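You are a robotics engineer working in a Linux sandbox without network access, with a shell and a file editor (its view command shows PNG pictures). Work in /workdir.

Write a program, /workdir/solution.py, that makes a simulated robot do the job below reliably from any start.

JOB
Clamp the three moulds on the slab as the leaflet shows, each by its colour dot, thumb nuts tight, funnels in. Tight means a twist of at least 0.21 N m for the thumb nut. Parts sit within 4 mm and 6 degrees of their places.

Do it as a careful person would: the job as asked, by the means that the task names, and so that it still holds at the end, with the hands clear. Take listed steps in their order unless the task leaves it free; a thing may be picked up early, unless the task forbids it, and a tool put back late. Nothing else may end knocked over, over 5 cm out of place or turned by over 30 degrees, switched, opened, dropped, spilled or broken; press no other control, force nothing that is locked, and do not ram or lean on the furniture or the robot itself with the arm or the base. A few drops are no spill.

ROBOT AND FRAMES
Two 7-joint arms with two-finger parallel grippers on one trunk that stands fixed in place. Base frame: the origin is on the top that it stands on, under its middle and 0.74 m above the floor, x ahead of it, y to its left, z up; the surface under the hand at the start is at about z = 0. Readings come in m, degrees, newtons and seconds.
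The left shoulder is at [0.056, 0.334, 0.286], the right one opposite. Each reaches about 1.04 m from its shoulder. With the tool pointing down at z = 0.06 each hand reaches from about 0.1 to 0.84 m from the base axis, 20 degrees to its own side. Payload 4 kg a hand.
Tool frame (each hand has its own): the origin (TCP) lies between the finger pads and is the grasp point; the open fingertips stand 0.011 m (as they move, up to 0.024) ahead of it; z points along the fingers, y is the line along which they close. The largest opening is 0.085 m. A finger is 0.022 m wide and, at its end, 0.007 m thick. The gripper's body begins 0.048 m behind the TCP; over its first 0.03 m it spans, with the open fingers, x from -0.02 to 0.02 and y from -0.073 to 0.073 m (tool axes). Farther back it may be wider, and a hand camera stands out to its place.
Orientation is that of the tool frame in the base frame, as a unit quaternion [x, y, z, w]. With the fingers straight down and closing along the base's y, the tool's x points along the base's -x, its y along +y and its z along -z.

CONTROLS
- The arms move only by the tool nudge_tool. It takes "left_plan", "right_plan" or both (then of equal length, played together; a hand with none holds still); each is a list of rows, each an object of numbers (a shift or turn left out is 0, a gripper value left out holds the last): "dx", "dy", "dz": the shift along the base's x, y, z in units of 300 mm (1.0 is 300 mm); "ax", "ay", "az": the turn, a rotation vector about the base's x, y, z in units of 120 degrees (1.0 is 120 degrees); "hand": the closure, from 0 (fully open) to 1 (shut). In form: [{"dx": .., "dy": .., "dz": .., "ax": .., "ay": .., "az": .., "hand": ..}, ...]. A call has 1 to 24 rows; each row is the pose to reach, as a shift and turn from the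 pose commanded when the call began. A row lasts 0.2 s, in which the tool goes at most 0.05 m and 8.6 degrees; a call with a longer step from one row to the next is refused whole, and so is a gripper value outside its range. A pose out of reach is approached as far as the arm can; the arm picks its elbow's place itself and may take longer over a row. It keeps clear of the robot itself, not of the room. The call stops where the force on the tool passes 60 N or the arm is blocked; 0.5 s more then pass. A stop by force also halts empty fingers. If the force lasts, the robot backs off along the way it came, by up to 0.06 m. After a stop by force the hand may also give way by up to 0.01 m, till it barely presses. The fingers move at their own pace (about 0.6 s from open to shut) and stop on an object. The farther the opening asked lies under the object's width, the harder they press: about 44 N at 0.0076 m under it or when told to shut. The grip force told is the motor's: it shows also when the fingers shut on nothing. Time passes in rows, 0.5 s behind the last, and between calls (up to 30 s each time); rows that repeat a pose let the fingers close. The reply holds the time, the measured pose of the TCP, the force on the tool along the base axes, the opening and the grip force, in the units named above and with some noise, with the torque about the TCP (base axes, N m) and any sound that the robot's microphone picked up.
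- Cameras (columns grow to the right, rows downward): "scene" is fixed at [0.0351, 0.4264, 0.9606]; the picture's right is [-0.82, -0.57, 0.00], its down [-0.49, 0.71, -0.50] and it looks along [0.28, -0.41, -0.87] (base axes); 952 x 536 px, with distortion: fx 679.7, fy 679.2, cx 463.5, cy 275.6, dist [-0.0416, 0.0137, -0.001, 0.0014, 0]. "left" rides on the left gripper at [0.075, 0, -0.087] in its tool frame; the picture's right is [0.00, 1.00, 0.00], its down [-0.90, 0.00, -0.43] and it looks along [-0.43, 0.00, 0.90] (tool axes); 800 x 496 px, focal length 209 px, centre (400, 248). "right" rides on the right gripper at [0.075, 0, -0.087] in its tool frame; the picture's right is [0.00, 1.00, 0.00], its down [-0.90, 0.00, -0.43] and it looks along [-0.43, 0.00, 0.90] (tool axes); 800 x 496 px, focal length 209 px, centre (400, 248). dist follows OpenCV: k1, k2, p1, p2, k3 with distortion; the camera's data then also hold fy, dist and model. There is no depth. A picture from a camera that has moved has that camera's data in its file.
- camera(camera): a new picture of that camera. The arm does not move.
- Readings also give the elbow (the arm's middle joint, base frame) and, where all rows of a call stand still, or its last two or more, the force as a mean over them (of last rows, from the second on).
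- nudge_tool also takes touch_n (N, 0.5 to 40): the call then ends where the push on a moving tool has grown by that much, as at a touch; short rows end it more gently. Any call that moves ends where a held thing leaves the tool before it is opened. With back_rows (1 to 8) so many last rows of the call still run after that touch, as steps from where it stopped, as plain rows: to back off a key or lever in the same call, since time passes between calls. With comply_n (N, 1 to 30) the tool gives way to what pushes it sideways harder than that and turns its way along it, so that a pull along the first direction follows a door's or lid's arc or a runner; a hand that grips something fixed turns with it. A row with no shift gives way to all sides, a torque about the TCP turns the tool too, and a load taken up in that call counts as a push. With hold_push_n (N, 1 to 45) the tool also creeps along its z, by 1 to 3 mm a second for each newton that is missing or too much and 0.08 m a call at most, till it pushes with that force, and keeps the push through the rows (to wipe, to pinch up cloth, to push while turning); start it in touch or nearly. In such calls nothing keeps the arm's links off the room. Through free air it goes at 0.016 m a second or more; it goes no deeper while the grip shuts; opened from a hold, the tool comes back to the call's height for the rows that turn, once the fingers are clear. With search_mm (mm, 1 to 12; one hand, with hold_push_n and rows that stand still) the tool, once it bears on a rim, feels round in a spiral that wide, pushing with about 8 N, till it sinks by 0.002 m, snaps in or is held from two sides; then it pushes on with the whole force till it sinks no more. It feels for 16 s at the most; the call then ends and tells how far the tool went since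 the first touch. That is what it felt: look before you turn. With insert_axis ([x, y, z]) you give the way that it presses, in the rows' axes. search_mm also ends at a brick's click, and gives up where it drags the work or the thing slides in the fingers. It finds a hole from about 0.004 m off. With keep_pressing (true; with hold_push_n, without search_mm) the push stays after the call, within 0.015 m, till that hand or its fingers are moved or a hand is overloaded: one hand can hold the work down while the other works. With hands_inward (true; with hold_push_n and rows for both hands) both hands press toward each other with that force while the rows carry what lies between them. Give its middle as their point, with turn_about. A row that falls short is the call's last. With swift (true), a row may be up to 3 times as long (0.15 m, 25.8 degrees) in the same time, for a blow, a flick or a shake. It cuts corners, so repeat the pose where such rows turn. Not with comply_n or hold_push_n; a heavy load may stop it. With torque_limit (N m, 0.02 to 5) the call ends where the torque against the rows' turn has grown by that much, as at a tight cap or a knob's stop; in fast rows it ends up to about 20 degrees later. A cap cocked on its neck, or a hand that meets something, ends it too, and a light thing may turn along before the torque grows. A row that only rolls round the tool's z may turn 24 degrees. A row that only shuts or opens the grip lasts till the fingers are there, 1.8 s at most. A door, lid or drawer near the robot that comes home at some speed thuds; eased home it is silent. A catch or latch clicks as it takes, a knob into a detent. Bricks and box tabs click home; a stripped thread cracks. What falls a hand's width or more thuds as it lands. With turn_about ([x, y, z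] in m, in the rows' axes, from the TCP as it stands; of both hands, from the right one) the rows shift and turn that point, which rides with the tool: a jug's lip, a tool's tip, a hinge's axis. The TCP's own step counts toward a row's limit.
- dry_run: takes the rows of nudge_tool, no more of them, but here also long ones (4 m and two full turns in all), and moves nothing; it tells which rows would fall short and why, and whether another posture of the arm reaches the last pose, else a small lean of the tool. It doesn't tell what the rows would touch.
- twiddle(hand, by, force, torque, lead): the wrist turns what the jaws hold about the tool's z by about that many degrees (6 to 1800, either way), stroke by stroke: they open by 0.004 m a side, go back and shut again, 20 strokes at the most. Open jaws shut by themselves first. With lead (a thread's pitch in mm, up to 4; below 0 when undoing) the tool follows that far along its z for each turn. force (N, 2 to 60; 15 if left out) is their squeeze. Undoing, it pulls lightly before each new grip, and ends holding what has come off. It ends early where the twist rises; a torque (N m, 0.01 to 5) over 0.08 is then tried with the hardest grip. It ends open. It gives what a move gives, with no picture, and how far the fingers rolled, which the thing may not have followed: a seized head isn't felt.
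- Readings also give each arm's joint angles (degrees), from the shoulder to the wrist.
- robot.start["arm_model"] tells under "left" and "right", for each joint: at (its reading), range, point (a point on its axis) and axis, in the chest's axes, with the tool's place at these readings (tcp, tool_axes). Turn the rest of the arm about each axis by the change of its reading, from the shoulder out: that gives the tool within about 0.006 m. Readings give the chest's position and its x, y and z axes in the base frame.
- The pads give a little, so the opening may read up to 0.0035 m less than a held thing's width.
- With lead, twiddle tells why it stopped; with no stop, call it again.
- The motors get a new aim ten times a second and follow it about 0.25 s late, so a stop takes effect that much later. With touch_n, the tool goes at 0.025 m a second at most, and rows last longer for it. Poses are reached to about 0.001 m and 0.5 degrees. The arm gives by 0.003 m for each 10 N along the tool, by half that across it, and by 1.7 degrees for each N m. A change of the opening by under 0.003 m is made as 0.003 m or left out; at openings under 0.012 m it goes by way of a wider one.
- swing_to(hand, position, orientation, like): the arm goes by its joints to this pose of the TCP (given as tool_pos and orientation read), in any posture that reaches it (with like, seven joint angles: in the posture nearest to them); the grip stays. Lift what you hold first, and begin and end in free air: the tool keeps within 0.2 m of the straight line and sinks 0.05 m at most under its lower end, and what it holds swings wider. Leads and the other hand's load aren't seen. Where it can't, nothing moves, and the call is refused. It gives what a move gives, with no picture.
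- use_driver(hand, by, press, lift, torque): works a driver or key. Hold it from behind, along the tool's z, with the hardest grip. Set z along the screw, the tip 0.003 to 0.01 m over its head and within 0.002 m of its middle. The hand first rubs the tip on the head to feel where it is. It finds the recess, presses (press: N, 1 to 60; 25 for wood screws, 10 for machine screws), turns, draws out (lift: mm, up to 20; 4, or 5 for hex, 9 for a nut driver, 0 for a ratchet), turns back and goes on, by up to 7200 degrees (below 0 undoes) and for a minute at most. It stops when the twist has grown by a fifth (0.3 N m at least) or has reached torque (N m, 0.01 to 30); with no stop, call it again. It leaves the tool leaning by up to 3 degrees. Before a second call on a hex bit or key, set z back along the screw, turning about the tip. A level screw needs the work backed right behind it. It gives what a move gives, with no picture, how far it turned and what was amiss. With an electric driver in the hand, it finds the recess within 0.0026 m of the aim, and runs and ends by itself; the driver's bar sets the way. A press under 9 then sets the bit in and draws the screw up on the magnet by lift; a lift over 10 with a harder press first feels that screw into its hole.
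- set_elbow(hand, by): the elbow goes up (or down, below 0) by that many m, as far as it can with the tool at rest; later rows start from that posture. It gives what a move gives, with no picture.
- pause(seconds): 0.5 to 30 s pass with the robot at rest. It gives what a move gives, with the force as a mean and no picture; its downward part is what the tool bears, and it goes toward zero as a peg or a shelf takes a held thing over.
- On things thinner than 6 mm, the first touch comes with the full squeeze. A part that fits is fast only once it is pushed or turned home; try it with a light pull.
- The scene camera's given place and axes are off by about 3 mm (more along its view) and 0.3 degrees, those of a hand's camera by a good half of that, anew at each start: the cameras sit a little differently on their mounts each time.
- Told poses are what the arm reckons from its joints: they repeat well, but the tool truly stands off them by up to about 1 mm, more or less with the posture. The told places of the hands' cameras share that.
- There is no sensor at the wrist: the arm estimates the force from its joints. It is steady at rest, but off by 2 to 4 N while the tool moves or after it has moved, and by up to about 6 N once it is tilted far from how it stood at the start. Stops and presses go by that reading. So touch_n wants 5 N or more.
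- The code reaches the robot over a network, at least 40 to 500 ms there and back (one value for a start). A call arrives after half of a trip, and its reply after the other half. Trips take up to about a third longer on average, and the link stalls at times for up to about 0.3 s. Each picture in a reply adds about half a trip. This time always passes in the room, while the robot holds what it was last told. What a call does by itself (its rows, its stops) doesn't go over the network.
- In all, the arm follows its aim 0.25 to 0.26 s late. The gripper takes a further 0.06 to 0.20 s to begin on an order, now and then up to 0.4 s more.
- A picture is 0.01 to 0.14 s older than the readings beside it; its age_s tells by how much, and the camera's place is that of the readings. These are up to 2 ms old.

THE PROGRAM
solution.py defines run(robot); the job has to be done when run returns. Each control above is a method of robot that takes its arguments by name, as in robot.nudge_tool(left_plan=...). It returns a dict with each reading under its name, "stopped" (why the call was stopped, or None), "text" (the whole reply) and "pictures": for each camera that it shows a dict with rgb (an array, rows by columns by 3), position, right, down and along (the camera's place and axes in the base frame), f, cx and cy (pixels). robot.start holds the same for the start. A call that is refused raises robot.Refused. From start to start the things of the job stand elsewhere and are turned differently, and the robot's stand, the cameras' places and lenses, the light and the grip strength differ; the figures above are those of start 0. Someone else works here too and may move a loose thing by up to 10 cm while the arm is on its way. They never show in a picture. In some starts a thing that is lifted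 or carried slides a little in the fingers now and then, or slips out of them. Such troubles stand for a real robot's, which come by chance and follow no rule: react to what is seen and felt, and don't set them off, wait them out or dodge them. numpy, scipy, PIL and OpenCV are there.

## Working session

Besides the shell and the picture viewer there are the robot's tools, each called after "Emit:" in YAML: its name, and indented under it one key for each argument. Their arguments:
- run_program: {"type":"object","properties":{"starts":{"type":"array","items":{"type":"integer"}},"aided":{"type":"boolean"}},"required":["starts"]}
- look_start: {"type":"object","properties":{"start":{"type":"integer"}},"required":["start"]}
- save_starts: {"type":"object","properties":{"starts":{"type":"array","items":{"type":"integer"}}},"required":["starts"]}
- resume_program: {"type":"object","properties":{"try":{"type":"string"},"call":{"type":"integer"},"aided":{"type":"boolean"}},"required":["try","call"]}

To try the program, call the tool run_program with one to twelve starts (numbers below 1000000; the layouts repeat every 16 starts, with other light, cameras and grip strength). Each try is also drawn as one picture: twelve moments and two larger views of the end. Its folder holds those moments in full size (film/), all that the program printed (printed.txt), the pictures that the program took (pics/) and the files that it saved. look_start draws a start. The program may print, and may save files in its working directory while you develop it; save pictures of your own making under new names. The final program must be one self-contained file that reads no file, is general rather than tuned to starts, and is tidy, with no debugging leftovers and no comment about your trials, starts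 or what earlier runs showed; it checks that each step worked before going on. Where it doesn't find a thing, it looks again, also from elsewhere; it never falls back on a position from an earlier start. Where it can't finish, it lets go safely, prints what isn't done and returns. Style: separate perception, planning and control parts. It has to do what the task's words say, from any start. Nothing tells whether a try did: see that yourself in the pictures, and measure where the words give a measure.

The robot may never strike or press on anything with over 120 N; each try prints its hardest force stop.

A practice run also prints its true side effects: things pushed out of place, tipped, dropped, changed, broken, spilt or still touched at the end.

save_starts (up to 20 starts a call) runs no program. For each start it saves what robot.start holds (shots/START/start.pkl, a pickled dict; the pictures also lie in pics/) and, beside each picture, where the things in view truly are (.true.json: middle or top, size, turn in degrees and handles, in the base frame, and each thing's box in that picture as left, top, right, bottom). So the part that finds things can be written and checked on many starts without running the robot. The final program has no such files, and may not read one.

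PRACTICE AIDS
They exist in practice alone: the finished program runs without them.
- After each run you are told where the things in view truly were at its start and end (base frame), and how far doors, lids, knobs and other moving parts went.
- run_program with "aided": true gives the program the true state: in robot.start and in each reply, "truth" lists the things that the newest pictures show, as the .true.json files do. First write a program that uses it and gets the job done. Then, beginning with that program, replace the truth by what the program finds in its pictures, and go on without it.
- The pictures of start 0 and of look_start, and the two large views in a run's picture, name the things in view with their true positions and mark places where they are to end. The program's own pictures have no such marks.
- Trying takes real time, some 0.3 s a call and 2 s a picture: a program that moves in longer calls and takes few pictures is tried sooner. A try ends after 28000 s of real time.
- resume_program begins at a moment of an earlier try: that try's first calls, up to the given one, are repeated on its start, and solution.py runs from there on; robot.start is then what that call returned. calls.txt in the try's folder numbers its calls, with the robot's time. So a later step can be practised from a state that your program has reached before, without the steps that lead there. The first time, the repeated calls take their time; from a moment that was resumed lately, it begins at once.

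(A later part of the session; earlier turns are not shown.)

```bash
cd /workdir; ls; ls src dev runs; wc -l src/* dev/*.py
```

```text
dev
pics
runs
shots
solution.py
src
start0
dev:
basic.py
collect.py
kin0.py
measure.py
rect.py
shapes_dev.py
truth.py

runs:
002_start9
003_start9
005_start9
006_start9
007_start160
007_start161
007_start163
007_start171

src:
00_header.py
10_geometry.py
20_parts.py
40_planning.py
50_control.py
   11 src/00_header.py
  137 src/10_geometry.py
  242 src/20_parts.py
  221 src/40_planning.py
  108 src/50_control.py
   26 dev/basic.py
   74 dev/collect.py
   41 dev/kin0.py
   69 dev/measure.py
   19 dev/rect.py
  122 dev/shapes_dev.py
    7 dev/truth.py
 1077 total
```

```bash
cd /workdir; cat src/00_header.py src/10_geometry.py src/20_parts.py
```

```text
"""Clamp three moulds on the slab: frame, blocks, covers, bar, thumb nuts, funnels."""

import itertools
from dataclasses import dataclass, field

import cv2
import numpy as np
from scipy import ndimage
from scipy.sparse.csgraph import shortest_path
from scipy.spatial.transform import Rotation

# ============================================================================
# Geometry: poses are 4 x 4 matrices, lengths are metres, angles are degrees
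# ============================================================================

X, Y, Z = np.eye(3)


def pose(position=(0, 0, 0), rotation=np.eye(3)):
    matrix = np.eye(4)
    matrix[:3, :3], matrix[:3, 3] = rotation, position
    return matrix


def shift(x=0.0, y=0.0, z=0.0):
    return pose((x, y, z))


def turn(axis, degrees):
    return pose(rotation=Rotation.from_rotvec(np.radians(degrees) * unit(axis)).as_matrix())


def unit(vector):
    vector = np.asarray(vector, float)
    return vector / np.maximum(np.linalg.norm(vector, axis=-1, keepdims=True), 1e-12)


def inverse(matrix):
    return pose(-matrix[:3, :3].T @ matrix[:3, 3], matrix[:3, :3].T)


def apply(matrix, points):
    return np.asarray(points, float) @ matrix[:3, :3].T + matrix[:3, 3]


def twist(step):
    """The pose for six numbers: a shift and a rotation vector in radians."""
    return pose(step[:3], Rotation.from_rotvec(step[3:]).as_matrix())


def difference(start, end):
    """The shift and the rotation vector (degrees) from one pose to another, in base axes."""
    rotation = Rotation.from_matrix(end[:3, :3] @ start[:3, :3].T)
    return end[:3, 3] - start[:3, 3], rotation.as_rotvec(degrees=True)


def between(start, end, share):
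    offset, rotation = difference(start, end)
    turned = Rotation.from_rotvec(share * rotation, degrees=True).as_matrix()
    return pose(start[:3, 3] + share * offset, turned @ start[:3, :3])


def distance(first, second):
    return float(np.linalg.norm(first[:3, 3] - second[:3, 3]))


def angle(first, second):
    return float(np.degrees(np.arccos(np.clip(unit(first) @ unit(second), -1, 1))))


def yaw_of(matrix):
    return float(np.degrees(np.arctan2(matrix[1, 0], matrix[0, 0])))


def tilt_of(matrix):
    return angle(matrix[:3, 2], Z)


def along(axis, position=(0, 0, 0)):
    """A pose whose z lies on the given axis, reached from upright by the shortest turn."""
    hinge = np.cross(Z, axis)
    return pose(position) @ turn(hinge if np.linalg.norm(hinge) > 1e-9 else X, angle(Z, axis))


DOWN = turn(Y, 180)


class Solid:
    """A box, or a cylinder along its z, used for hiding and for clearance."""

    def __init__(self, place, half, is_round=False):
        self.place, self.half, self.is_round = place, np.asarray(half, float), is_round

    @classmethod
    def box(cls, xs, ys, zs):
        spans = np.array([xs, ys, zs], float)
        return cls(pose(spans.mean(1)), np.abs(spans[:, 1] - spans[:, 0]) / 2)

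    @classmethod
    def rod(cls, start, end, radius):
        start, end = np.array(start, float), np.array(end, float)
        half = (radius, radius, np.linalg.norm(end - start) / 2)
        return cls(along(end - start, (start + end) / 2), half, True)

    def moved(self, matrix):
        return Solid(matrix @ self.place, self.half, self.is_round)

    def local(self, points):
        return (points - self.place[:3, 3]) @ self.place[:3, :3]

    def gap(self, points):
        """The signed distance of points from the surface."""
        local = np.abs(self.local(points))
        if self.is_round:
            over = np.stack([np.hypot(local[..., 0], local[..., 1]), local[..., 2]], -1) - self.half[1:]
        else:
            over = local - self.half
        return np.linalg.norm(np.maximum(over, 0), axis=-1) + np.minimum(over.max(-1), 0)

    def hides(self, eye, points, grow=0.0):
        """Whether the solid, grown by a margin, lies between the eye and each point."""
        start, half = self.local(eye), self.half + grow
        ray = self.local(points) - start
        ray[np.abs(ray) < 1e-9] = 1e-9
        first, second = (-half - start) / ray, (half - start) / ray
        enter, leave = np.minimum(first, second), np.maximum(first, second)
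        if self.is_round:
            square = (ray[:, :2] ** 2).sum(1)
            middle = -(ray[:, :2] @ start[:2]) / square
            reach = middle ** 2 - (start[:2] @ start[:2] - half[0] ** 2) / square
            reach = np.sign(reach) * np.sqrt(np.abs(reach))
            enter[:, :2], leave[:, :2] = (middle - reach)[:, None], (middle + reach)[:, None]
        return np.maximum(enter.max(1), 0) < np.minimum(leave.min(1), 1)

    def corners(self):
        if self.is_round:
            ring = circle(1.0, 12)[:, :2]
            points = [(x, y, z) for x, y in ring for z in (-1, 1)]
        else:
            points = list(itertools.product((-1, 1), repeat=3))
        return apply(self.place, np.array(points) * self.half)


def circle(radius, count):
    turns = np.linspace(0, 2 * np.pi, count, endpoint=False)
    return radius * np.stack([np.cos(turns), np.sin(turns), 0 * turns], 1)


# ============================================================================
# The parts and the robot's body
# ============================================================================

COLOURS = ("pink", "blue", "yellow")
SLAB_TOP, STUD_TOP, STUD_X = 0.0205, 0.090, 0.122
PITCH = 0.060  # between pockets, dots and funnel holes
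STATIONS = (-PITCH, 0.0, PITCH)
DOT_Y = -0.041
RAIL, POST = 0.012, 0.046
BLOCK, PIN, COVER, BAR, HOLDER = 0.0237, 0.006, 0.022, 0.012, 0.027
BAR_TOP = SLAB_TOP + POST + BAR
NUT, SPOUT, FUNNEL = 0.017, 0.016, 0.044


def span(length, middle=0.0):
    return middle - length / 2, middle + length / 2


class Shape:
    """A part's rigid form: its sharp edges, its turned profiles and the solids that fill it."""

    def __init__(self, size):
        self.size = np.array(size)
        self.solids, self.profiles = [], []
        self.edges = np.zeros((0, 13))  # point, tangent, both faces' normals, drawn on a face

    def add_edge(self, points, tangents, first, second, on_face=False):
        columns = tuple(np.broadcast_arrays(points, tangents, first, second))
        flags = np.full((len(points), 1), float(on_face))
        self.edges = np.vstack([self.edges, np.hstack(columns + (flags,))])

    def add_line(self, start, end, first, second):
        length = np.linalg.norm(end - start)
        shares = np.linspace(0.002 / length, 1 - 0.002 / length, int(np.clip(length / 0.003, 2, 50)))
        self.add_edge(start + shares[:, None] * (end - start), unit(end - start), first, second)

    def add_box(self, xs, ys, zs, hollow=False, footless=False):
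        """The edges of a block or, if hollow, of a pocket that goes right through."""
        spans = (xs, ys, zs)
        for axis, i, j in itertools.product(range(3), (0, 1), (0, 1)):
            if (hollow and axis == 2) or (footless and axis != 2 and j == 0):
                continue
            a, b = [other for other in range(3) if other != axis]
            ends = np.zeros((2, 3))
            ends[:, axis], ends[:, a], ends[:, b] = spans[axis], spans[a][i], spans[b][j]
            first = np.eye(3)[a] * (2 * i - 1) * (-1 if hollow else 1)
            self.add_line(*ends, first, np.eye(3)[b] * (2 * j - 1))

    def add_block(self, xs, ys, zs, footless=False):
        self.add_box(xs, ys, zs, footless=footless)
        self.solids.append(Solid.box(xs, ys, zs))

    def add_hole(self, centre, radius, facing=Z):
        ring = circle(1.0, 16)
        self.add_edge(np.array(centre) + radius * ring, np.cross(Z, ring), facing, -ring, True)

    def outline(self, eye):
        """Rows of point, tangent, way out of the material and on-face flag, as seen from the eye."""
        point, tangent, first, second, on_face = np.split(self.edges, [3, 6, 9, 12], axis=1)
        view = unit(eye - point)
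        facing_first, facing_second = (first * view).sum(1), (second * view).sum(1)
        shown = np.where(on_face[:, 0] > 0, facing_first > 0.2, facing_first * facing_second < 0)
        rows = [np.hstack([point, tangent, np.where(on_face > 0, second, first + second), on_face])[shown]]
        for profile, centre in self.profiles:
            rows += [flanks(low, high, centre, eye) for low, high in zip(profile, profile[1:])]
        rows = np.vstack(rows)
        for solid in self.solids:
            rows = rows[~solid.hides(eye, rows[:, :3], -0.0003)]
        return rows


def flanks(low, high, centre, eye):
    """The two lines along which the eye grazes a cone, given by (radius, height) at both ends."""
    (outward, upward), offset = unit([high[1] - low[1], low[0] - high[0]]), eye - centre
    count = min(int(np.linalg.norm(high - low) / 0.002), 12)
    if outward < 0.1 or count < 2:
        return np.zeros((0, 10))
    cosine = (low[0] - upward * (offset[2] - low[1]) / outward) / max(np.hypot(*offset[:2]), 1e-6)
    if abs(cosine) > 0.98:
        return np.zeros((0, 10))
    rows = []
    for side in (-1, 1):
        bearing = np.arctan2(offset[1], offset[0]) + side * np.arccos(cosine)
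        radial = np.array([np.cos(bearing), np.sin(bearing), 0])
        start, end = (centre + radius * radial + height * Z for radius, height in (low, high))
        rest = np.r_[unit(end - start), outward * radial + upward * Z, 0]
        rows += [np.r_[start + share * (end - start), rest] for share in np.linspace(0.1, 0.9, count)]
    return np.array(rows)


def slab_shape():
    shape = Shape((0.310, 0.110, SLAB_TOP))
    shape.add_block(span(0.310), span(0.110), (0, SLAB_TOP))
    for x in STATIONS:
        shape.add_hole((x, DOT_Y, SLAB_TOP), 0.0079)
    for x in (-STUD_X, STUD_X):
        shape.solids.append(Solid.rod((x, 0, SLAB_TOP), (x, 0, STUD_TOP), 0.004))
    return shape


def frame_shape():
    shape = Shape((0.276, 0.054, POST))
    length, width = 0.0512, 0.0432  # of a pocket
    shape.add_box(span(0.276), span(0.0542), (0, RAIL))
    for x in STATIONS:
        shape.add_box(span(length, x), span(width), (0, RAIL), hollow=True)
    for side in (-1, 1):
        shape.add_block(span(0.0262, side * STUD_X), span(0.0321), (RAIL, POST), footless=True)
        shape.add_hole((side * STUD_X, 0, POST), 0.0044)
        shape.solids += [
            Solid.box(span(0.276), (side * width / 2, side * 0.027), (0, RAIL)),
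            Solid.box(span(PITCH - length, side * PITCH / 2), span(0.054), (0, RAIL)),
            Solid.box((side * (PITCH + length / 2), side * 0.138), span(0.054), (0, RAIL))]
    return shape


def plank_shape(length, width, height, holes=(), radius=0.0):
    shape = Shape((length, width, height))
    shape.add_block(span(length), span(width), (0, height))
    for x in holes:
        shape.add_hole((x, 0, height), radius)
    return shape


def block_shape():
    shape = plank_shape(0.0502, 0.0422, BLOCK)
    for side in (-1, 1):
        foot = np.array([side * 0.0185, side * 0.0145, BLOCK])
        shape.solids.append(Solid.rod(foot, foot + PIN * Z, 0.003))
    return shape


def nut_shape():
    shape = Shape((0.031, 0.0285, NUT))
    ring = circle(1.0, 48)
    ring *= 0.0148 + 0.0011 * np.cos(6 * np.arctan2(ring[:, 1:2], ring[:, :1]))
    tangents = unit(np.roll(ring, -1, 0) - np.roll(ring, 1, 0))
    for height, facing in ((0.0048, -Z), (NUT, Z)):
        shape.add_edge(ring + height * Z, tangents, facing, np.cross(tangents, Z))
    shape.add_hole((0, 0, NUT), 0.0042)
    shape.solids += [Solid.rod((0, 0, 0.0048), (0, 0, NUT), 0.0137), Solid.rod((0, 0, 0), (0, 0, 0.0048), 0.008)]
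    return shape


def funnel_shape():
    shape = Shape((0.036, 0.036, FUNNEL))
    profile = np.array([(0.0042, 0), (0.0042, SPOUT), (0.009, SPOUT), (0.009, 0.018), (0.018, 0.032), (0.018, FUNNEL)])
    shape.profiles.append((profile, np.zeros(3)))
    for before, corner, after, count in (((0, 0), *profile[:2], 10), (*profile[1:4], 20),
                                         (*profile[3:6], 40), (*profile[4:6], (0, FUNNEL), 40)):
        ring = circle(1.0, count)
        normals = [unit((b[1] - a[1]) * ring + (a[0] - b[0]) * Z) for a, b in ((before, corner), (corner, after))]
        shape.add_edge(corner[0] * ring + corner[1] * Z, np.cross(Z, ring), *normals)
    shape.solids += [Solid.rod((0, 0, low), (0, 0, high), radius) for low, high, radius in (
        (0, SPOUT, 0.0042), (SPOUT, 0.025, 0.009), (0.025, 0.032, 0.0135), (0.032, FUNNEL, 0.018))]
    return shape


def leaflet_shape():
    shape = Shape((0.420, 0.193, 0.265))
    board = shift(y=-0.096) @ turn(X, 60)
    shape.add_box(span(0.420), (0, 0.305), (-0.003, 0))
    for column in (0, 3, 6, 9):
        shape.edges[:, column:column + 3] = shape.edges[:, column:column + 3] @ board[:3, :3].T
    shape.edges[:, :3] += board[:3, 3]
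    shape.solids += [Solid.box(span(0.420), (0, 0.305), (-0.003, 0)).moved(board),
                     Solid.box(span(0.420), span(0.193), (0, 0.004)), Solid.box(span(0.36), (-0.01, 0.03), (0, 0.14))]
    return shape


SHAPES = {
    "slab": slab_shape(),
    "frame": frame_shape(),
    "block": block_shape(),
    "cover": plank_shape(0.0501, 0.0421, COVER, (0,), 0.007),
    "bar": plank_shape(0.276, 0.0322, BAR, STATIONS + (-STUD_X, STUD_X), 0.0046),
    "holder": plank_shape(0.170, 0.0441, HOLDER, STATIONS, 0.0047),
    "nut": nut_shape(),
    "funnel": funnel_shape(),
    "leaflet": leaflet_shape(),
}


@dataclass(eq=False)
class Thing:
    """A part on the bench; the origin of its pose is the middle of its foot."""

    kind: str
    pose: np.ndarray
    colour: str = ""
    fitted: bool = False  # it is in its place in the assembly

    @property
    def shape(self):
        return SHAPES[self.kind]

    @property
    def name(self):
        return f"{self.colour} {self.kind}".strip()

    @property
    def middle(self):
        return apply(self.pose, self.shape.size[2] / 2 * Z)

    def solids(self):
        return [solid.moved(self.pose) for solid in self.shape.solids]


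TRUNK = [Solid.rod((0, 0, 0), (0, 0, 0.055), 0.052), Solid.rod((0, 0, 0), (0, 0, 0.08), 0.04),
         Solid.box((-0.11, 0.08), span(0.065), (0.075, 0.115)), Solid.rod((0, 0, 0.1), (-0.16, 0, 0.72), 0.02),
         Solid.box((-0.19, -0.06), span(0.28), (0.72, 0.92))]
CAMERA_IN_TOOL = np.array([0.075, 0.0, -0.087])
FULL_OPENING = 0.085
FINGER_WIDTH = 0.022


def finger_reach(opening):
    """How far the fingertips stand ahead of the tool's origin; they swing on 57 mm links."""
    return -0.0325 + np.sqrt(0.0572 ** 2 - (opening / 2 - 0.005) ** 2)


def hand_balls(opening):
    """Rows of centre and radius, in the tool frame, that cover the gripper and its camera."""
    tip, half = finger_reach(opening), opening / 2
    balls = [(0, y, -0.069, 0.022) for y in (-0.018, 0, 0.018)]
    balls += [(0, 0, z, 0.04) for z in (-0.12, -0.15, -0.19, -0.23, -0.27)]
    balls += [(0.079, 0, -0.098, 0.022), (0.05, 0, -0.113, 0.01), (-0.042, 0, -0.1, 0.024)]
    balls += [(0.058, y, -0.152, 0.024) for y in (-0.028, 0, 0.028)]
    for side in (-1, 1):
        for back, thickness in ((0.001, 0.007), (0.008, 0.010), (0.016, 0.011), (0.026, 0.011), (0.036, 0.011)):
            balls += [(x, side * (half + y), tip - back, 0.001)
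                      for x in (-0.01, -0.0033, 0.0033, 0.01) for y in (0.001, thickness - 0.001)]
        knuckle = np.array([half + 0.009, tip - 0.049])
        for share in (0, 0.33, 0.67, 1):
            y, z = (1 - share) * knuckle + share * np.array([0.015, -0.075])
            balls += [(x, side * y, z, 0.011) for x in (-0.009, 0.009)]
            y, z = (1 - share) * (knuckle + [0.012, -0.003]) + share * np.array([0.064, -0.08])
            balls.append((0, side * y, z, 0.013))
    return np.array(balls)
```

```bash
cd /workdir; cat src/40_planning.py src/50_control.py dev/collect.py
```

```text
# ============================================================================
# Planning: kinematics, clearance, routes and the choice of grasps
# ============================================================================

SWIVELS = np.array([0, 15, -15, 30, -30, 50, -50, 70, -70])


class Chain:
    """One arm's kinematics; joint angles are in radians, one posture to a row."""

    def __init__(self, model, chest):
        self.reference, self.limits = np.radians(model["at"]), np.radians(model["range"])
        self.points, self.axes = np.array(model["point"]) + chest, unit(model["axis"])
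        self.cross = np.array([np.cross(np.eye(3), axis) for axis in self.axes])
        self.tool = pose(np.array(model["tcp"]) + chest, Rotation.from_matrix(np.array(model["tool_axes"]).T).as_matrix())
        points, axes, tool = (value[0] for value in self.forward(np.zeros((1, 7))))
        self.signs, self.upright_tool = np.sign([axes[i, 2 - i % 2] for i in range(7)]), tool[:3, :3]
        self.shoulder = np.r_[points[0, :2], points[1, 2]]
        self.upper, self.fore, self.hand = np.diff([points[1, 2], points[3, 2], points[5, 2], tool[2, 3]])
        self.column = Solid.rod(self.shoulder * [1, 1, 0], self.shoulder, 0.05)

    def forward(self, joints):
        """Each joint's point and axis, and the tool's pose."""
        change, link = joints - self.reference, np.tile(np.eye(4), (len(joints), 1, 1))
        points, axes = np.empty((2, len(joints), 7, 3))
        for i, cross in enumerate(self.cross):
            rotation = link[:, :3, :3]
            points[:, i], axes[:, i] = rotation @ self.points[i] + link[:, :3, 3], rotation @ self.axes[i]
            sine, cosine = np.sin(change[:, i, None, None]), np.cos(change[:, i, None, None])
            rotation[:] = rotation @ (np.eye(3) + sine * cross + (1 - cosine) * (cross @ cross))
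            link[:, :3, 3] = points[:, i] - rotation @ self.points[i]
        return points, axes, link @ self.tool

    def tool_at(self, joints):
        return self.forward(joints[None])[2][0]

    def follow(self, joints, target, rounds=3):
        """The postures after the least joint motion to a pose, and whether each is valid there."""
        for _ in range(rounds):
            points, axes, tool = self.forward(joints)
            rotation = Rotation.from_matrix(target[:3, :3] @ tool[:, :3, :3].transpose(0, 2, 1)).as_rotvec()
            error = np.hstack([target[:3, 3] - tool[:, :3, 3], rotation])
            rates = np.concatenate([np.cross(axes, tool[:, None, :3, 3] - points), axes], 2)
            normal = rates.transpose(0, 2, 1) @ rates + 1e-5 * np.eye(6)
            joints = joints + (rates @ np.linalg.solve(normal, error[..., None]))[..., 0]
        return joints, (np.abs(error).max(1) < 0.002) & (self.leeway(joints) > 2)

    def leeway(self, joints):
        """Degrees from the nearest joint limit or from the straight wrist and elbow."""
        to_limit = np.minimum(joints - self.limits[:, 0], self.limits[:, 1] - joints).min(-1)
        return np.degrees(np.minimum(to_limit, np.minimum(np.abs(joints[..., 5]) - 0.1, joints[..., 3] - 0.25)))

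    def postures(self, target):
        """Postures that reach a pose, from elbow up to elbow well aside, with their swivels."""
        wrist = target[:3, 3] - self.hand * target[:3, 2] - self.shoulder
        reach = np.linalg.norm(wrist)
        if not 0.235 < reach < self.upper + self.fore - 0.004:
            return np.zeros((0, 7)), np.zeros(0)
        cosine = (self.upper ** 2 + reach ** 2 - self.fore ** 2) / (2 * self.upper * reach)
        aside, swivel = unit(np.cross(Z, wrist)), np.radians(SWIVELS)[:, None]
        outward = np.cos(swivel) * np.cross(wrist / reach, aside) + np.sin(swivel) * aside
        upper = cosine * wrist / reach + np.sqrt(1 - cosine ** 2) * outward
        fore = unit(wrist - self.upper * upper)
        hinge = unit(np.cross(upper, fore))
        shoulder = euler_zyz(np.stack([np.cross(hinge, upper), hinge, upper], 2))
        leaning_back = np.abs(shoulder[:, 2]) > 2.2
        shoulder[leaning_back] = shoulder[leaning_back] * [1, -1, 1] - np.pi * np.sign(shoulder[leaning_back]) * [1, 0, 1]
        hand = euler_zyz(np.stack([np.cross(hinge, fore), hinge, fore], 1) @ target[:3, :3] @ self.upright_tool.T)
        joints = np.column_stack([shoulder, np.arccos((upper * fore).sum(1)), hand]) * self.signs
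        joints, valid = self.follow(joints, target, 5)
        return joints[valid], SWIVELS[valid]

    def balls(self, joints, tool_balls):
        """Centres and radii of balls that cover the arm, then of those that ride on the tool."""
        points, axes, tool = self.forward(joints)
        centres = [points[:, i] + reach * axes[:, i] for i in (1, 3, 5) for reach in (-0.025, 0.025)]
        centres += [points[:, i] + share * (points[:, i + 2] - points[:, i]) for i, count in ((1, 8), (3, 7))
                    for share in np.arange(1, count) / count]
        radii = [0.056] * 4 + [0.046] * 2 + [0.053] * 7 + [0.047] * 6
        riding = tool_balls[:, :3] @ tool[:, :3, :3].transpose(0, 2, 1) + tool[:, None, :3, 3]
        return np.concatenate([np.stack(centres, 1), riding], 1), np.r_[radii, tool_balls[:, 3]]


ARM_BALLS = 19
FAR_BALLS = np.r_[4:6, 16:ARM_BALLS]  # the arm's balls that can meet its own column


def euler_zyz(rotations):
    return np.column_stack([np.arctan2(rotations[:, 1, 2], rotations[:, 0, 2]),
                            np.arccos(np.clip(rotations[:, 2, 2], -1, 1)),
                            np.arctan2(rotations[:, 2, 1], -rotations[:, 2, 0])])


def load_balls(kind, in_tool):
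    """Small balls along the edges of a held part, in the tool frame."""
    points = SHAPES[kind].edges[::4, :3]
    return np.column_stack([apply(in_tool, points), np.full(len(points), 0.001)])


class Space:
    """What one arm has to keep clear of."""

    def __init__(self, chain, things, clutter, other_chain, other_joints):
        self.chain, self.clutter = chain, clutter
        self.solids = [solid for thing in things for solid in thing.solids()]
        self.centres = np.array([solid.place[:3, 3] for solid in self.solids]).reshape(-1, 3)
        self.extents = np.array([np.linalg.norm(solid.half) for solid in self.solids])
        self.body = TRUNK + [other_chain.column]
        centres, radii = other_chain.balls(other_joints[None], hand_balls(FULL_OPENING))
        self.other = np.column_stack([centres[0], radii])[radii > 0.012]

    def room(self, joints, tool_balls):
        """For each posture, the least free distance; the arm and the robot's body count with margins."""
        centres, radii = self.chain.balls(joints, tool_balls)
        padded = radii + np.where(np.arange(len(radii)) < ARM_BALLS, 0.012, np.where(radii > 0.02, 0.005, 0))
        gaps = np.minimum(centres[..., 2], self.clutter.gap(centres))
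        gaps = np.minimum(gaps, np.minimum(centres[..., 0] + 0.35, 0.92 - np.abs(centres[..., 1])))
        low = (centres[..., 2] - padded).min(0) < 0.32
        if low.any() and self.solids:
            points = centres[:, low]
            outside = np.maximum(points.min((0, 1)) - self.centres, self.centres - points.max((0, 1))).max(1)
            for index in np.flatnonzero(outside < self.extents + 0.1):
                gaps[:, low] = np.minimum(gaps[:, low], self.solids[index].gap(points))
        body = np.min([solid.gap(centres) for solid in self.body], 0)
        far = np.r_[FAR_BALLS, ARM_BALLS:len(radii)]
        body[:, far] = np.minimum(body[:, far], self.chain.column.gap(centres[:, far]))
        big = radii > 0.012
        apart = np.linalg.norm(centres[:, big, None] - self.other[:, :3], axis=3) - self.other[:, 3]
        body[:, big] = np.minimum(body[:, big], apart.min(2) - 0.02)
        return np.minimum(gaps - padded, body - radii - 0.008).min(1)

    def glide(self, joints, start, end, tool_balls):
        """The postures after a straight move of the tool, and the room on the way (-1 if it fails)."""
        offset, rotation = difference(start, end)
        steps = int(max(np.linalg.norm(offset) / 0.015, np.linalg.norm(rotation) / 5)) + 1
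        way, valid = [joints], np.ones(len(joints), bool)
        for step in range(1, steps + 1):
            joints, reached = self.chain.follow(joints, between(start, end, step / steps))
            way.append(joints)
            valid &= reached
        room = self.room(np.concatenate(way), tool_balls).reshape(steps + 1, -1).min(0)
        return joints, np.where(valid, room, -1.0)

    def can_swing(self, start, end, tool_balls, margin):
        """Whether the joints can go straight from one posture to another."""
        steps = int(np.abs((end - start) * [1, 1, 1, 1, 0.6, 0.6, 0.4]).max() / 0.035) + 3
        way = np.linspace(start, end, steps)
        tools = self.chain.forward(way)[2]
        if (tools[:, 2, 2] > max(tools[0, 2, 2], tools[-1, 2, 2], -0.8) + 0.15).any():
            return False
        needed = np.minimum(margin, self.room(way[[0, -1]], tool_balls) - 0.003)
        eased = np.array([np.linalg.norm(tools[:, :3, 3] - tools[i, :3, 3], axis=1) for i in (0, -1)])
        needed = np.minimum(margin, (needed[:, None] + 0.25 * eased).min(0))
        return all((self.room(way[i::4], tool_balls) > needed[i::4]).all() for i in range(min(4, steps)))

    def route(self, start, end, tool_balls, margin=0.022):
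        """Postures to swing through, ending with the given one, or None."""
        def free(first, second):
            return self.can_swing(first, second, tool_balls, margin)

        if free(start, end):
            return [end]
        stops = self.raised([start, (start + end) / 2, end])
        stops = [stop for stop in stops if self.room(stop[None], tool_balls)[0] > margin]
        nodes, links = [start] + stops + [end], {}
        lengths = np.abs(np.array(nodes)[:, None] - np.array(nodes)).max(2) + 0.25
        lengths[0, -1] = lengths[-1, 0] = 0
        for _ in range(150):
            before = shortest_path(lengths, directed=False, indices=0, return_predecessors=True)[1]
            path = [len(nodes) - 1]
            while before[path[0]] >= 0:
                path.insert(0, before[path[0]])
            if len(path) == 1:
                return None
            for pair in zip(path, path[1:]):
                if pair not in links:
                    links[pair] = free(nodes[pair[0]], nodes[pair[1]])
                if not links[pair]:
                    lengths[pair] = lengths[pair[::-1]] = 0
                    break
            else:
                return [nodes[index] for index in path[1:]]
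        return None

    def raised(self, postures):
        """Possible stops on a route: above the given postures, and drawn to a handy reach."""
        stops = []
        for joints in postures:
            tool = self.chain.tool_at(joints)
            outward = (tool[:3, 3] - self.chain.shoulder) * [1, 1, 0]
            for rise, reach in itertools.product((0.04, 0.1, 0.2, 0.32), (None, 0.3, 0.48)):
                target = shift(z=rise) @ tool
                if reach is not None:
                    target = inverse(along(-tool[:3, 2])) @ pose(rotation=tool[:3, :3])
                    target[:3, 3] = tool[:3, 3] + unit(outward) * reach - outward + rise * Z
                moved = joints[None]
                for share in (0.25, 0.5, 0.75, 1):
                    moved, valid = self.chain.follow(moved, between(tool, target, share))
                if valid[0]:
                    stops.append(moved[0])
        return stops

    def stance(self, target, rise, tool_balls, near):
        """The best posture for going straight down by rise to a pose: (cost, posture above) or None."""
        joints, swivels = self.chain.postures(target)
        if len(joints):
            valid = self.room(joints, tool_balls) > 0
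            joints, swivels = joints[valid], swivels[valid]
        if not len(joints):
            return None
        above, room = self.glide(joints, target, shift(z=rise) @ target, tool_balls)
        lifted = joints + 0.25 * (above - joints)
        spare = np.minimum(self.room(lifted, tool_balls), self.room(above, tool_balls))
        leeway = np.minimum(self.chain.leeway(joints), self.chain.leeway(above))
        cost = (np.abs(swivels) / 60 + np.maximum(0, 15 - leeway) / 6 + np.maximum(0, 0.012 - spare) / 0.006
                + np.abs(above - near).max(1) / 3)
        cost[room <= 0] = np.inf
        best = cost.argmin()
        return (cost[best], above[best]) if np.isfinite(cost[best]) else None


# ============================================================================
# Control: the arms' moves, grips and pictures
# ============================================================================

class Trouble(Exception):
    """A step did not go as planned."""


class Link:
    """Passes calls to the robot and keeps its latest readings."""

    def __init__(self, robot):
        self.robot, self.readings = robot, robot.start

    def call(self, control, **arguments):
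        try:
            reply = getattr(self.robot, control)(**arguments)
        except self.robot.Refused as refusal:
            raise Trouble(f"{control} was refused: {refusal}") from refusal
        if "left_tool_pos" in reply:
            self.readings = reply
        return reply


class Arm:
    """One arm with its gripper and its camera."""

    def __init__(self, link, side):
        self.link, self.side = link, side
        start = link.robot.start
        self.chain = Chain(start["arm_model"][side], np.array(start["chest position"]))
        self.mount_error = np.eye(4)
        self.camera_offsets = []

    def reading(self, name):
        return self.link.readings[f"{self.side}_{name}"]

    @property
    def pose(self):
        return pose(self.reading("tool_pos"), Rotation.from_quat(self.reading("orientation")).as_matrix())

    @property
    def joints(self):
        return np.radians(self.reading("joint angles"))

    @property
    def opening(self):
        return float(self.reading("finger_gap"))

    @staticmethod
    def row(offset=(0, 0, 0), rotation=(0, 0, 0), closure=None):
        values = np.r_[np.array(offset) / 0.3, np.array(rotation) / 120]
        row = dict(zip(("dx", "dy", "dz", "ax", "ay", "az"), map(float, values)))
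        return row if closure is None else {**row, "hand": float(closure)}

    def play(self, rows, **options):
        return self.link.call("nudge_tool", **{f"{self.side}_plan": rows}, **options)

    def nudge(self, offset=(0, 0, 0), rotation=(0, 0, 0), step=0.035, **options):
        """Shift and turn the tool; returns why it stopped early, or None."""
        offset, rotation = np.array(offset, float), np.array(rotation, float)
        count = int(max(np.linalg.norm(offset) / step, np.linalg.norm(rotation) / 7)) + 1
        calls = (count - 1) // 24 + 1
        shares = np.arange(1, -(-count // calls) + 1) / -(-count // calls) / calls
        for _ in range(calls):
            reply = self.play([self.row(share * offset, share * rotation) for share in shares], **options)
            if reply["stopped"]:
                return reply["stopped"]
        return None

    def move(self, target, step=0.035):
        """Go straight to a pose through free air."""
        stopped = self.nudge(*difference(self.pose, target), step)
        offset, rotation = difference(self.pose, target)
        if stopped or np.linalg.norm(offset) > 0.005 or np.linalg.norm(rotation) > 2:
            raise Trouble(f"the {self.side} hand did not get there ({stopped or 'out of reach'})")

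    def reaches(self, *targets):
        """Whether the robot itself expects straight moves through these poses to succeed."""
        rows = [self.row(*difference(self.pose, target)) for target in targets]
        return "fall short" not in self.link.call("dry_run", **{f"{self.side}_plan": rows})["text"]

    def swing(self, joints):
        """Go by the joints to a posture, in stages short enough to keep near the straight line."""
        start, end = self.joints, joints
        way = self.chain.forward(np.linspace(start, end, 21))[2][:, :3, 3]
        bow = np.linalg.norm(way - np.linspace(way[0], way[-1], 21), axis=1).max()
        if bow > 0.12 or way[:, 2].min() < min(way[0, 2], way[-1, 2]) - 0.025:
            self.swing((start + end) / 2)
            self.swing(end)
            return
        target = self.chain.tool_at(end)
        reply = self.link.call("swing_to", hand=self.side, position=target[:3, 3].tolist(), like=np.degrees(end).tolist(),
                               orientation=Rotation.from_matrix(target[:3, :3]).as_quat().tolist())
        if reply["stopped"] or distance(self.pose, target) > 0.01:
            raise Trouble(f"the {self.side} arm did not finish its swing ({reply['stopped']})")

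    def set_opening(self, opening):
        closure = float(np.interp(opening, OPENINGS, CLOSURES))
        self.play([self.row(closure=closure)] * 2)

    def look(self):
        """A picture from the hand's camera."""
        return self.view_of(self.link.call("camera", camera=self.side)["pictures"][self.side])


OPENINGS, CLOSURES = (0, 0.0853), (1, 0)

import pickle, time
class NoClutter:
    def gap(self,c): return np.full(c.shape[:-1],1.0)
KINDS={'clamping slab':'slab','pocket frame':'frame','clamp bar':'bar','funnel holder':'holder','small funnel':'funnel','thumb nut':'nut','leaflet':'leaflet'}
def truth_things(lst):
    out=[]
    for t in lst:
        n=t['name']; col=''
        if 'mould' in n: col,_,k=n.split()
        elif n in KINDS: k=KINDS[n]
        else: continue
        yaw=t['yaw']+(90 if k=='holder' else 0)
        z=t['foot_top_z'][0] if t['tilt']==0 else 0
        out.append(Thing(k,shift(t['centre'][0],t['centre'][1],z)@turn(Z,yaw),col))
    return out
def run(robot):
    link=Link(robot); arms={s:Arm(link,s) for s in ('left','right')}
    seen={}; shots=[]
    def note(r):
        for t in r.get('truth',[]): seen[(t['name'],tuple(t['centre']))]=t
    note(robot.start)
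    def keep(p,cam,tag):
        p=dict(p); p['cam']=cam; p['tag']=tag; p['read']={k:v for k,v in link.readings.items() if k not in('pictures','truth','arm_model')}; shots.append(p)
    def snap(cam,tag):
        r=robot.camera(camera=cam); note(r); keep(r['pictures'][cam],cam,tag)
    for c,p in robot.start['pictures'].items(): keep(p,c,'start')
    def space(a,things):
        o=arms['left' if a.side=='right' else 'right']; return Space(a.chain,things,NoClutter(),o.chain,o.joints)
    hb=hand_balls(FULL_OPENING)
    def go(a,target,things,rise=0.0):
        sp=space(a,things); st=sp.stance(target,rise,hb,a.joints)
        if st is None: return False
        end,room=sp.glide(a.joints[None],a.pose,shift(z=rise)@target,hb)
        if room[0]>0.02 and np.abs(end[0]-st[1]).max()<0.35:
            a.move(shift(z=rise)@target,0.045); return True
        rt=sp.route(a.joints,st[1],hb)
        if rt is None: print('no route'); return False
        for q in rt: a.swing(q)
        return True
    for a in arms.values(): a.move(shift(z=max(0,0.33-a.pose[2,3]))@a.pose)
    park={}
    order=sorted(arms.values(),key=lambda a:abs(a.pose[1,3]))
    for a in order:
        g=1 if a.side=='left' else -1
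        for x,y in ((0.28,0.12),(0.56,0.13),(0.53,0.48),(0.27,0.6)):
            park[a.side]=shift(x,g*y,0.33)@turn(Z,90*g)@DOWN
            if go(a,park[a.side],[]): snap(a.side,'survey')
            else: print('survey skip',a.side,x,y)
    snap('scene','survey'); print('survey done',link.readings['clock'])
    things=truth_things(seen.values()); lst=list(seen.values())
    for t in lst:
        if 'tin' in t['name'] or 'jar' in t['name']: print(t)
    cur=None
    for t in sorted(things,key=lambda t:-t.pose[1,3]):
        if t.kind=='leaflet': continue
        best=None
        for a in arms.values():
            sp=space(a,things)
            for flip in (0,180)+((90,270) if t.kind in('nut','funnel') else ()):
                for pitch in (0,25,-25):
                    T=pose(t.pose[:3,3])@shift(z=0.11 if t.kind not in('slab',) else 0.15)@turn(Z,yaw_of(t.pose)+flip)@DOWN@turn(Y,pitch)
                    st=sp.stance(T,0.02,hb,a.joints)
                    if st and (best is None or st[0]+abs(pitch)/15+(a is not cur)<best[0]): best=(st[0]+abs(pitch)/15+(a is not cur),a,T)
        if best is None: print('cannot view',t.name); continue
        a=best[1]
        try:
            if cur is not None and cur is not a: go(cur,park[cur.side],things)
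            cur=a
            if go(a,best[2],things): snap(a.side,t.name)
        except Trouble as e: print(t.name,e)
    for c in (0.2,0.35,0.5,0.65,0.8):
        go(cur,park[cur.side],things) if c==0.2 else None
        cur.play([cur.row(closure=c)]*2); print(c,cur.opening,end='; ')
    pickle.dump(dict(shots=shots,truth=lst,model=robot.start['arm_model'],chest=robot.start['chest position']),open('data.pkl','wb'))
```

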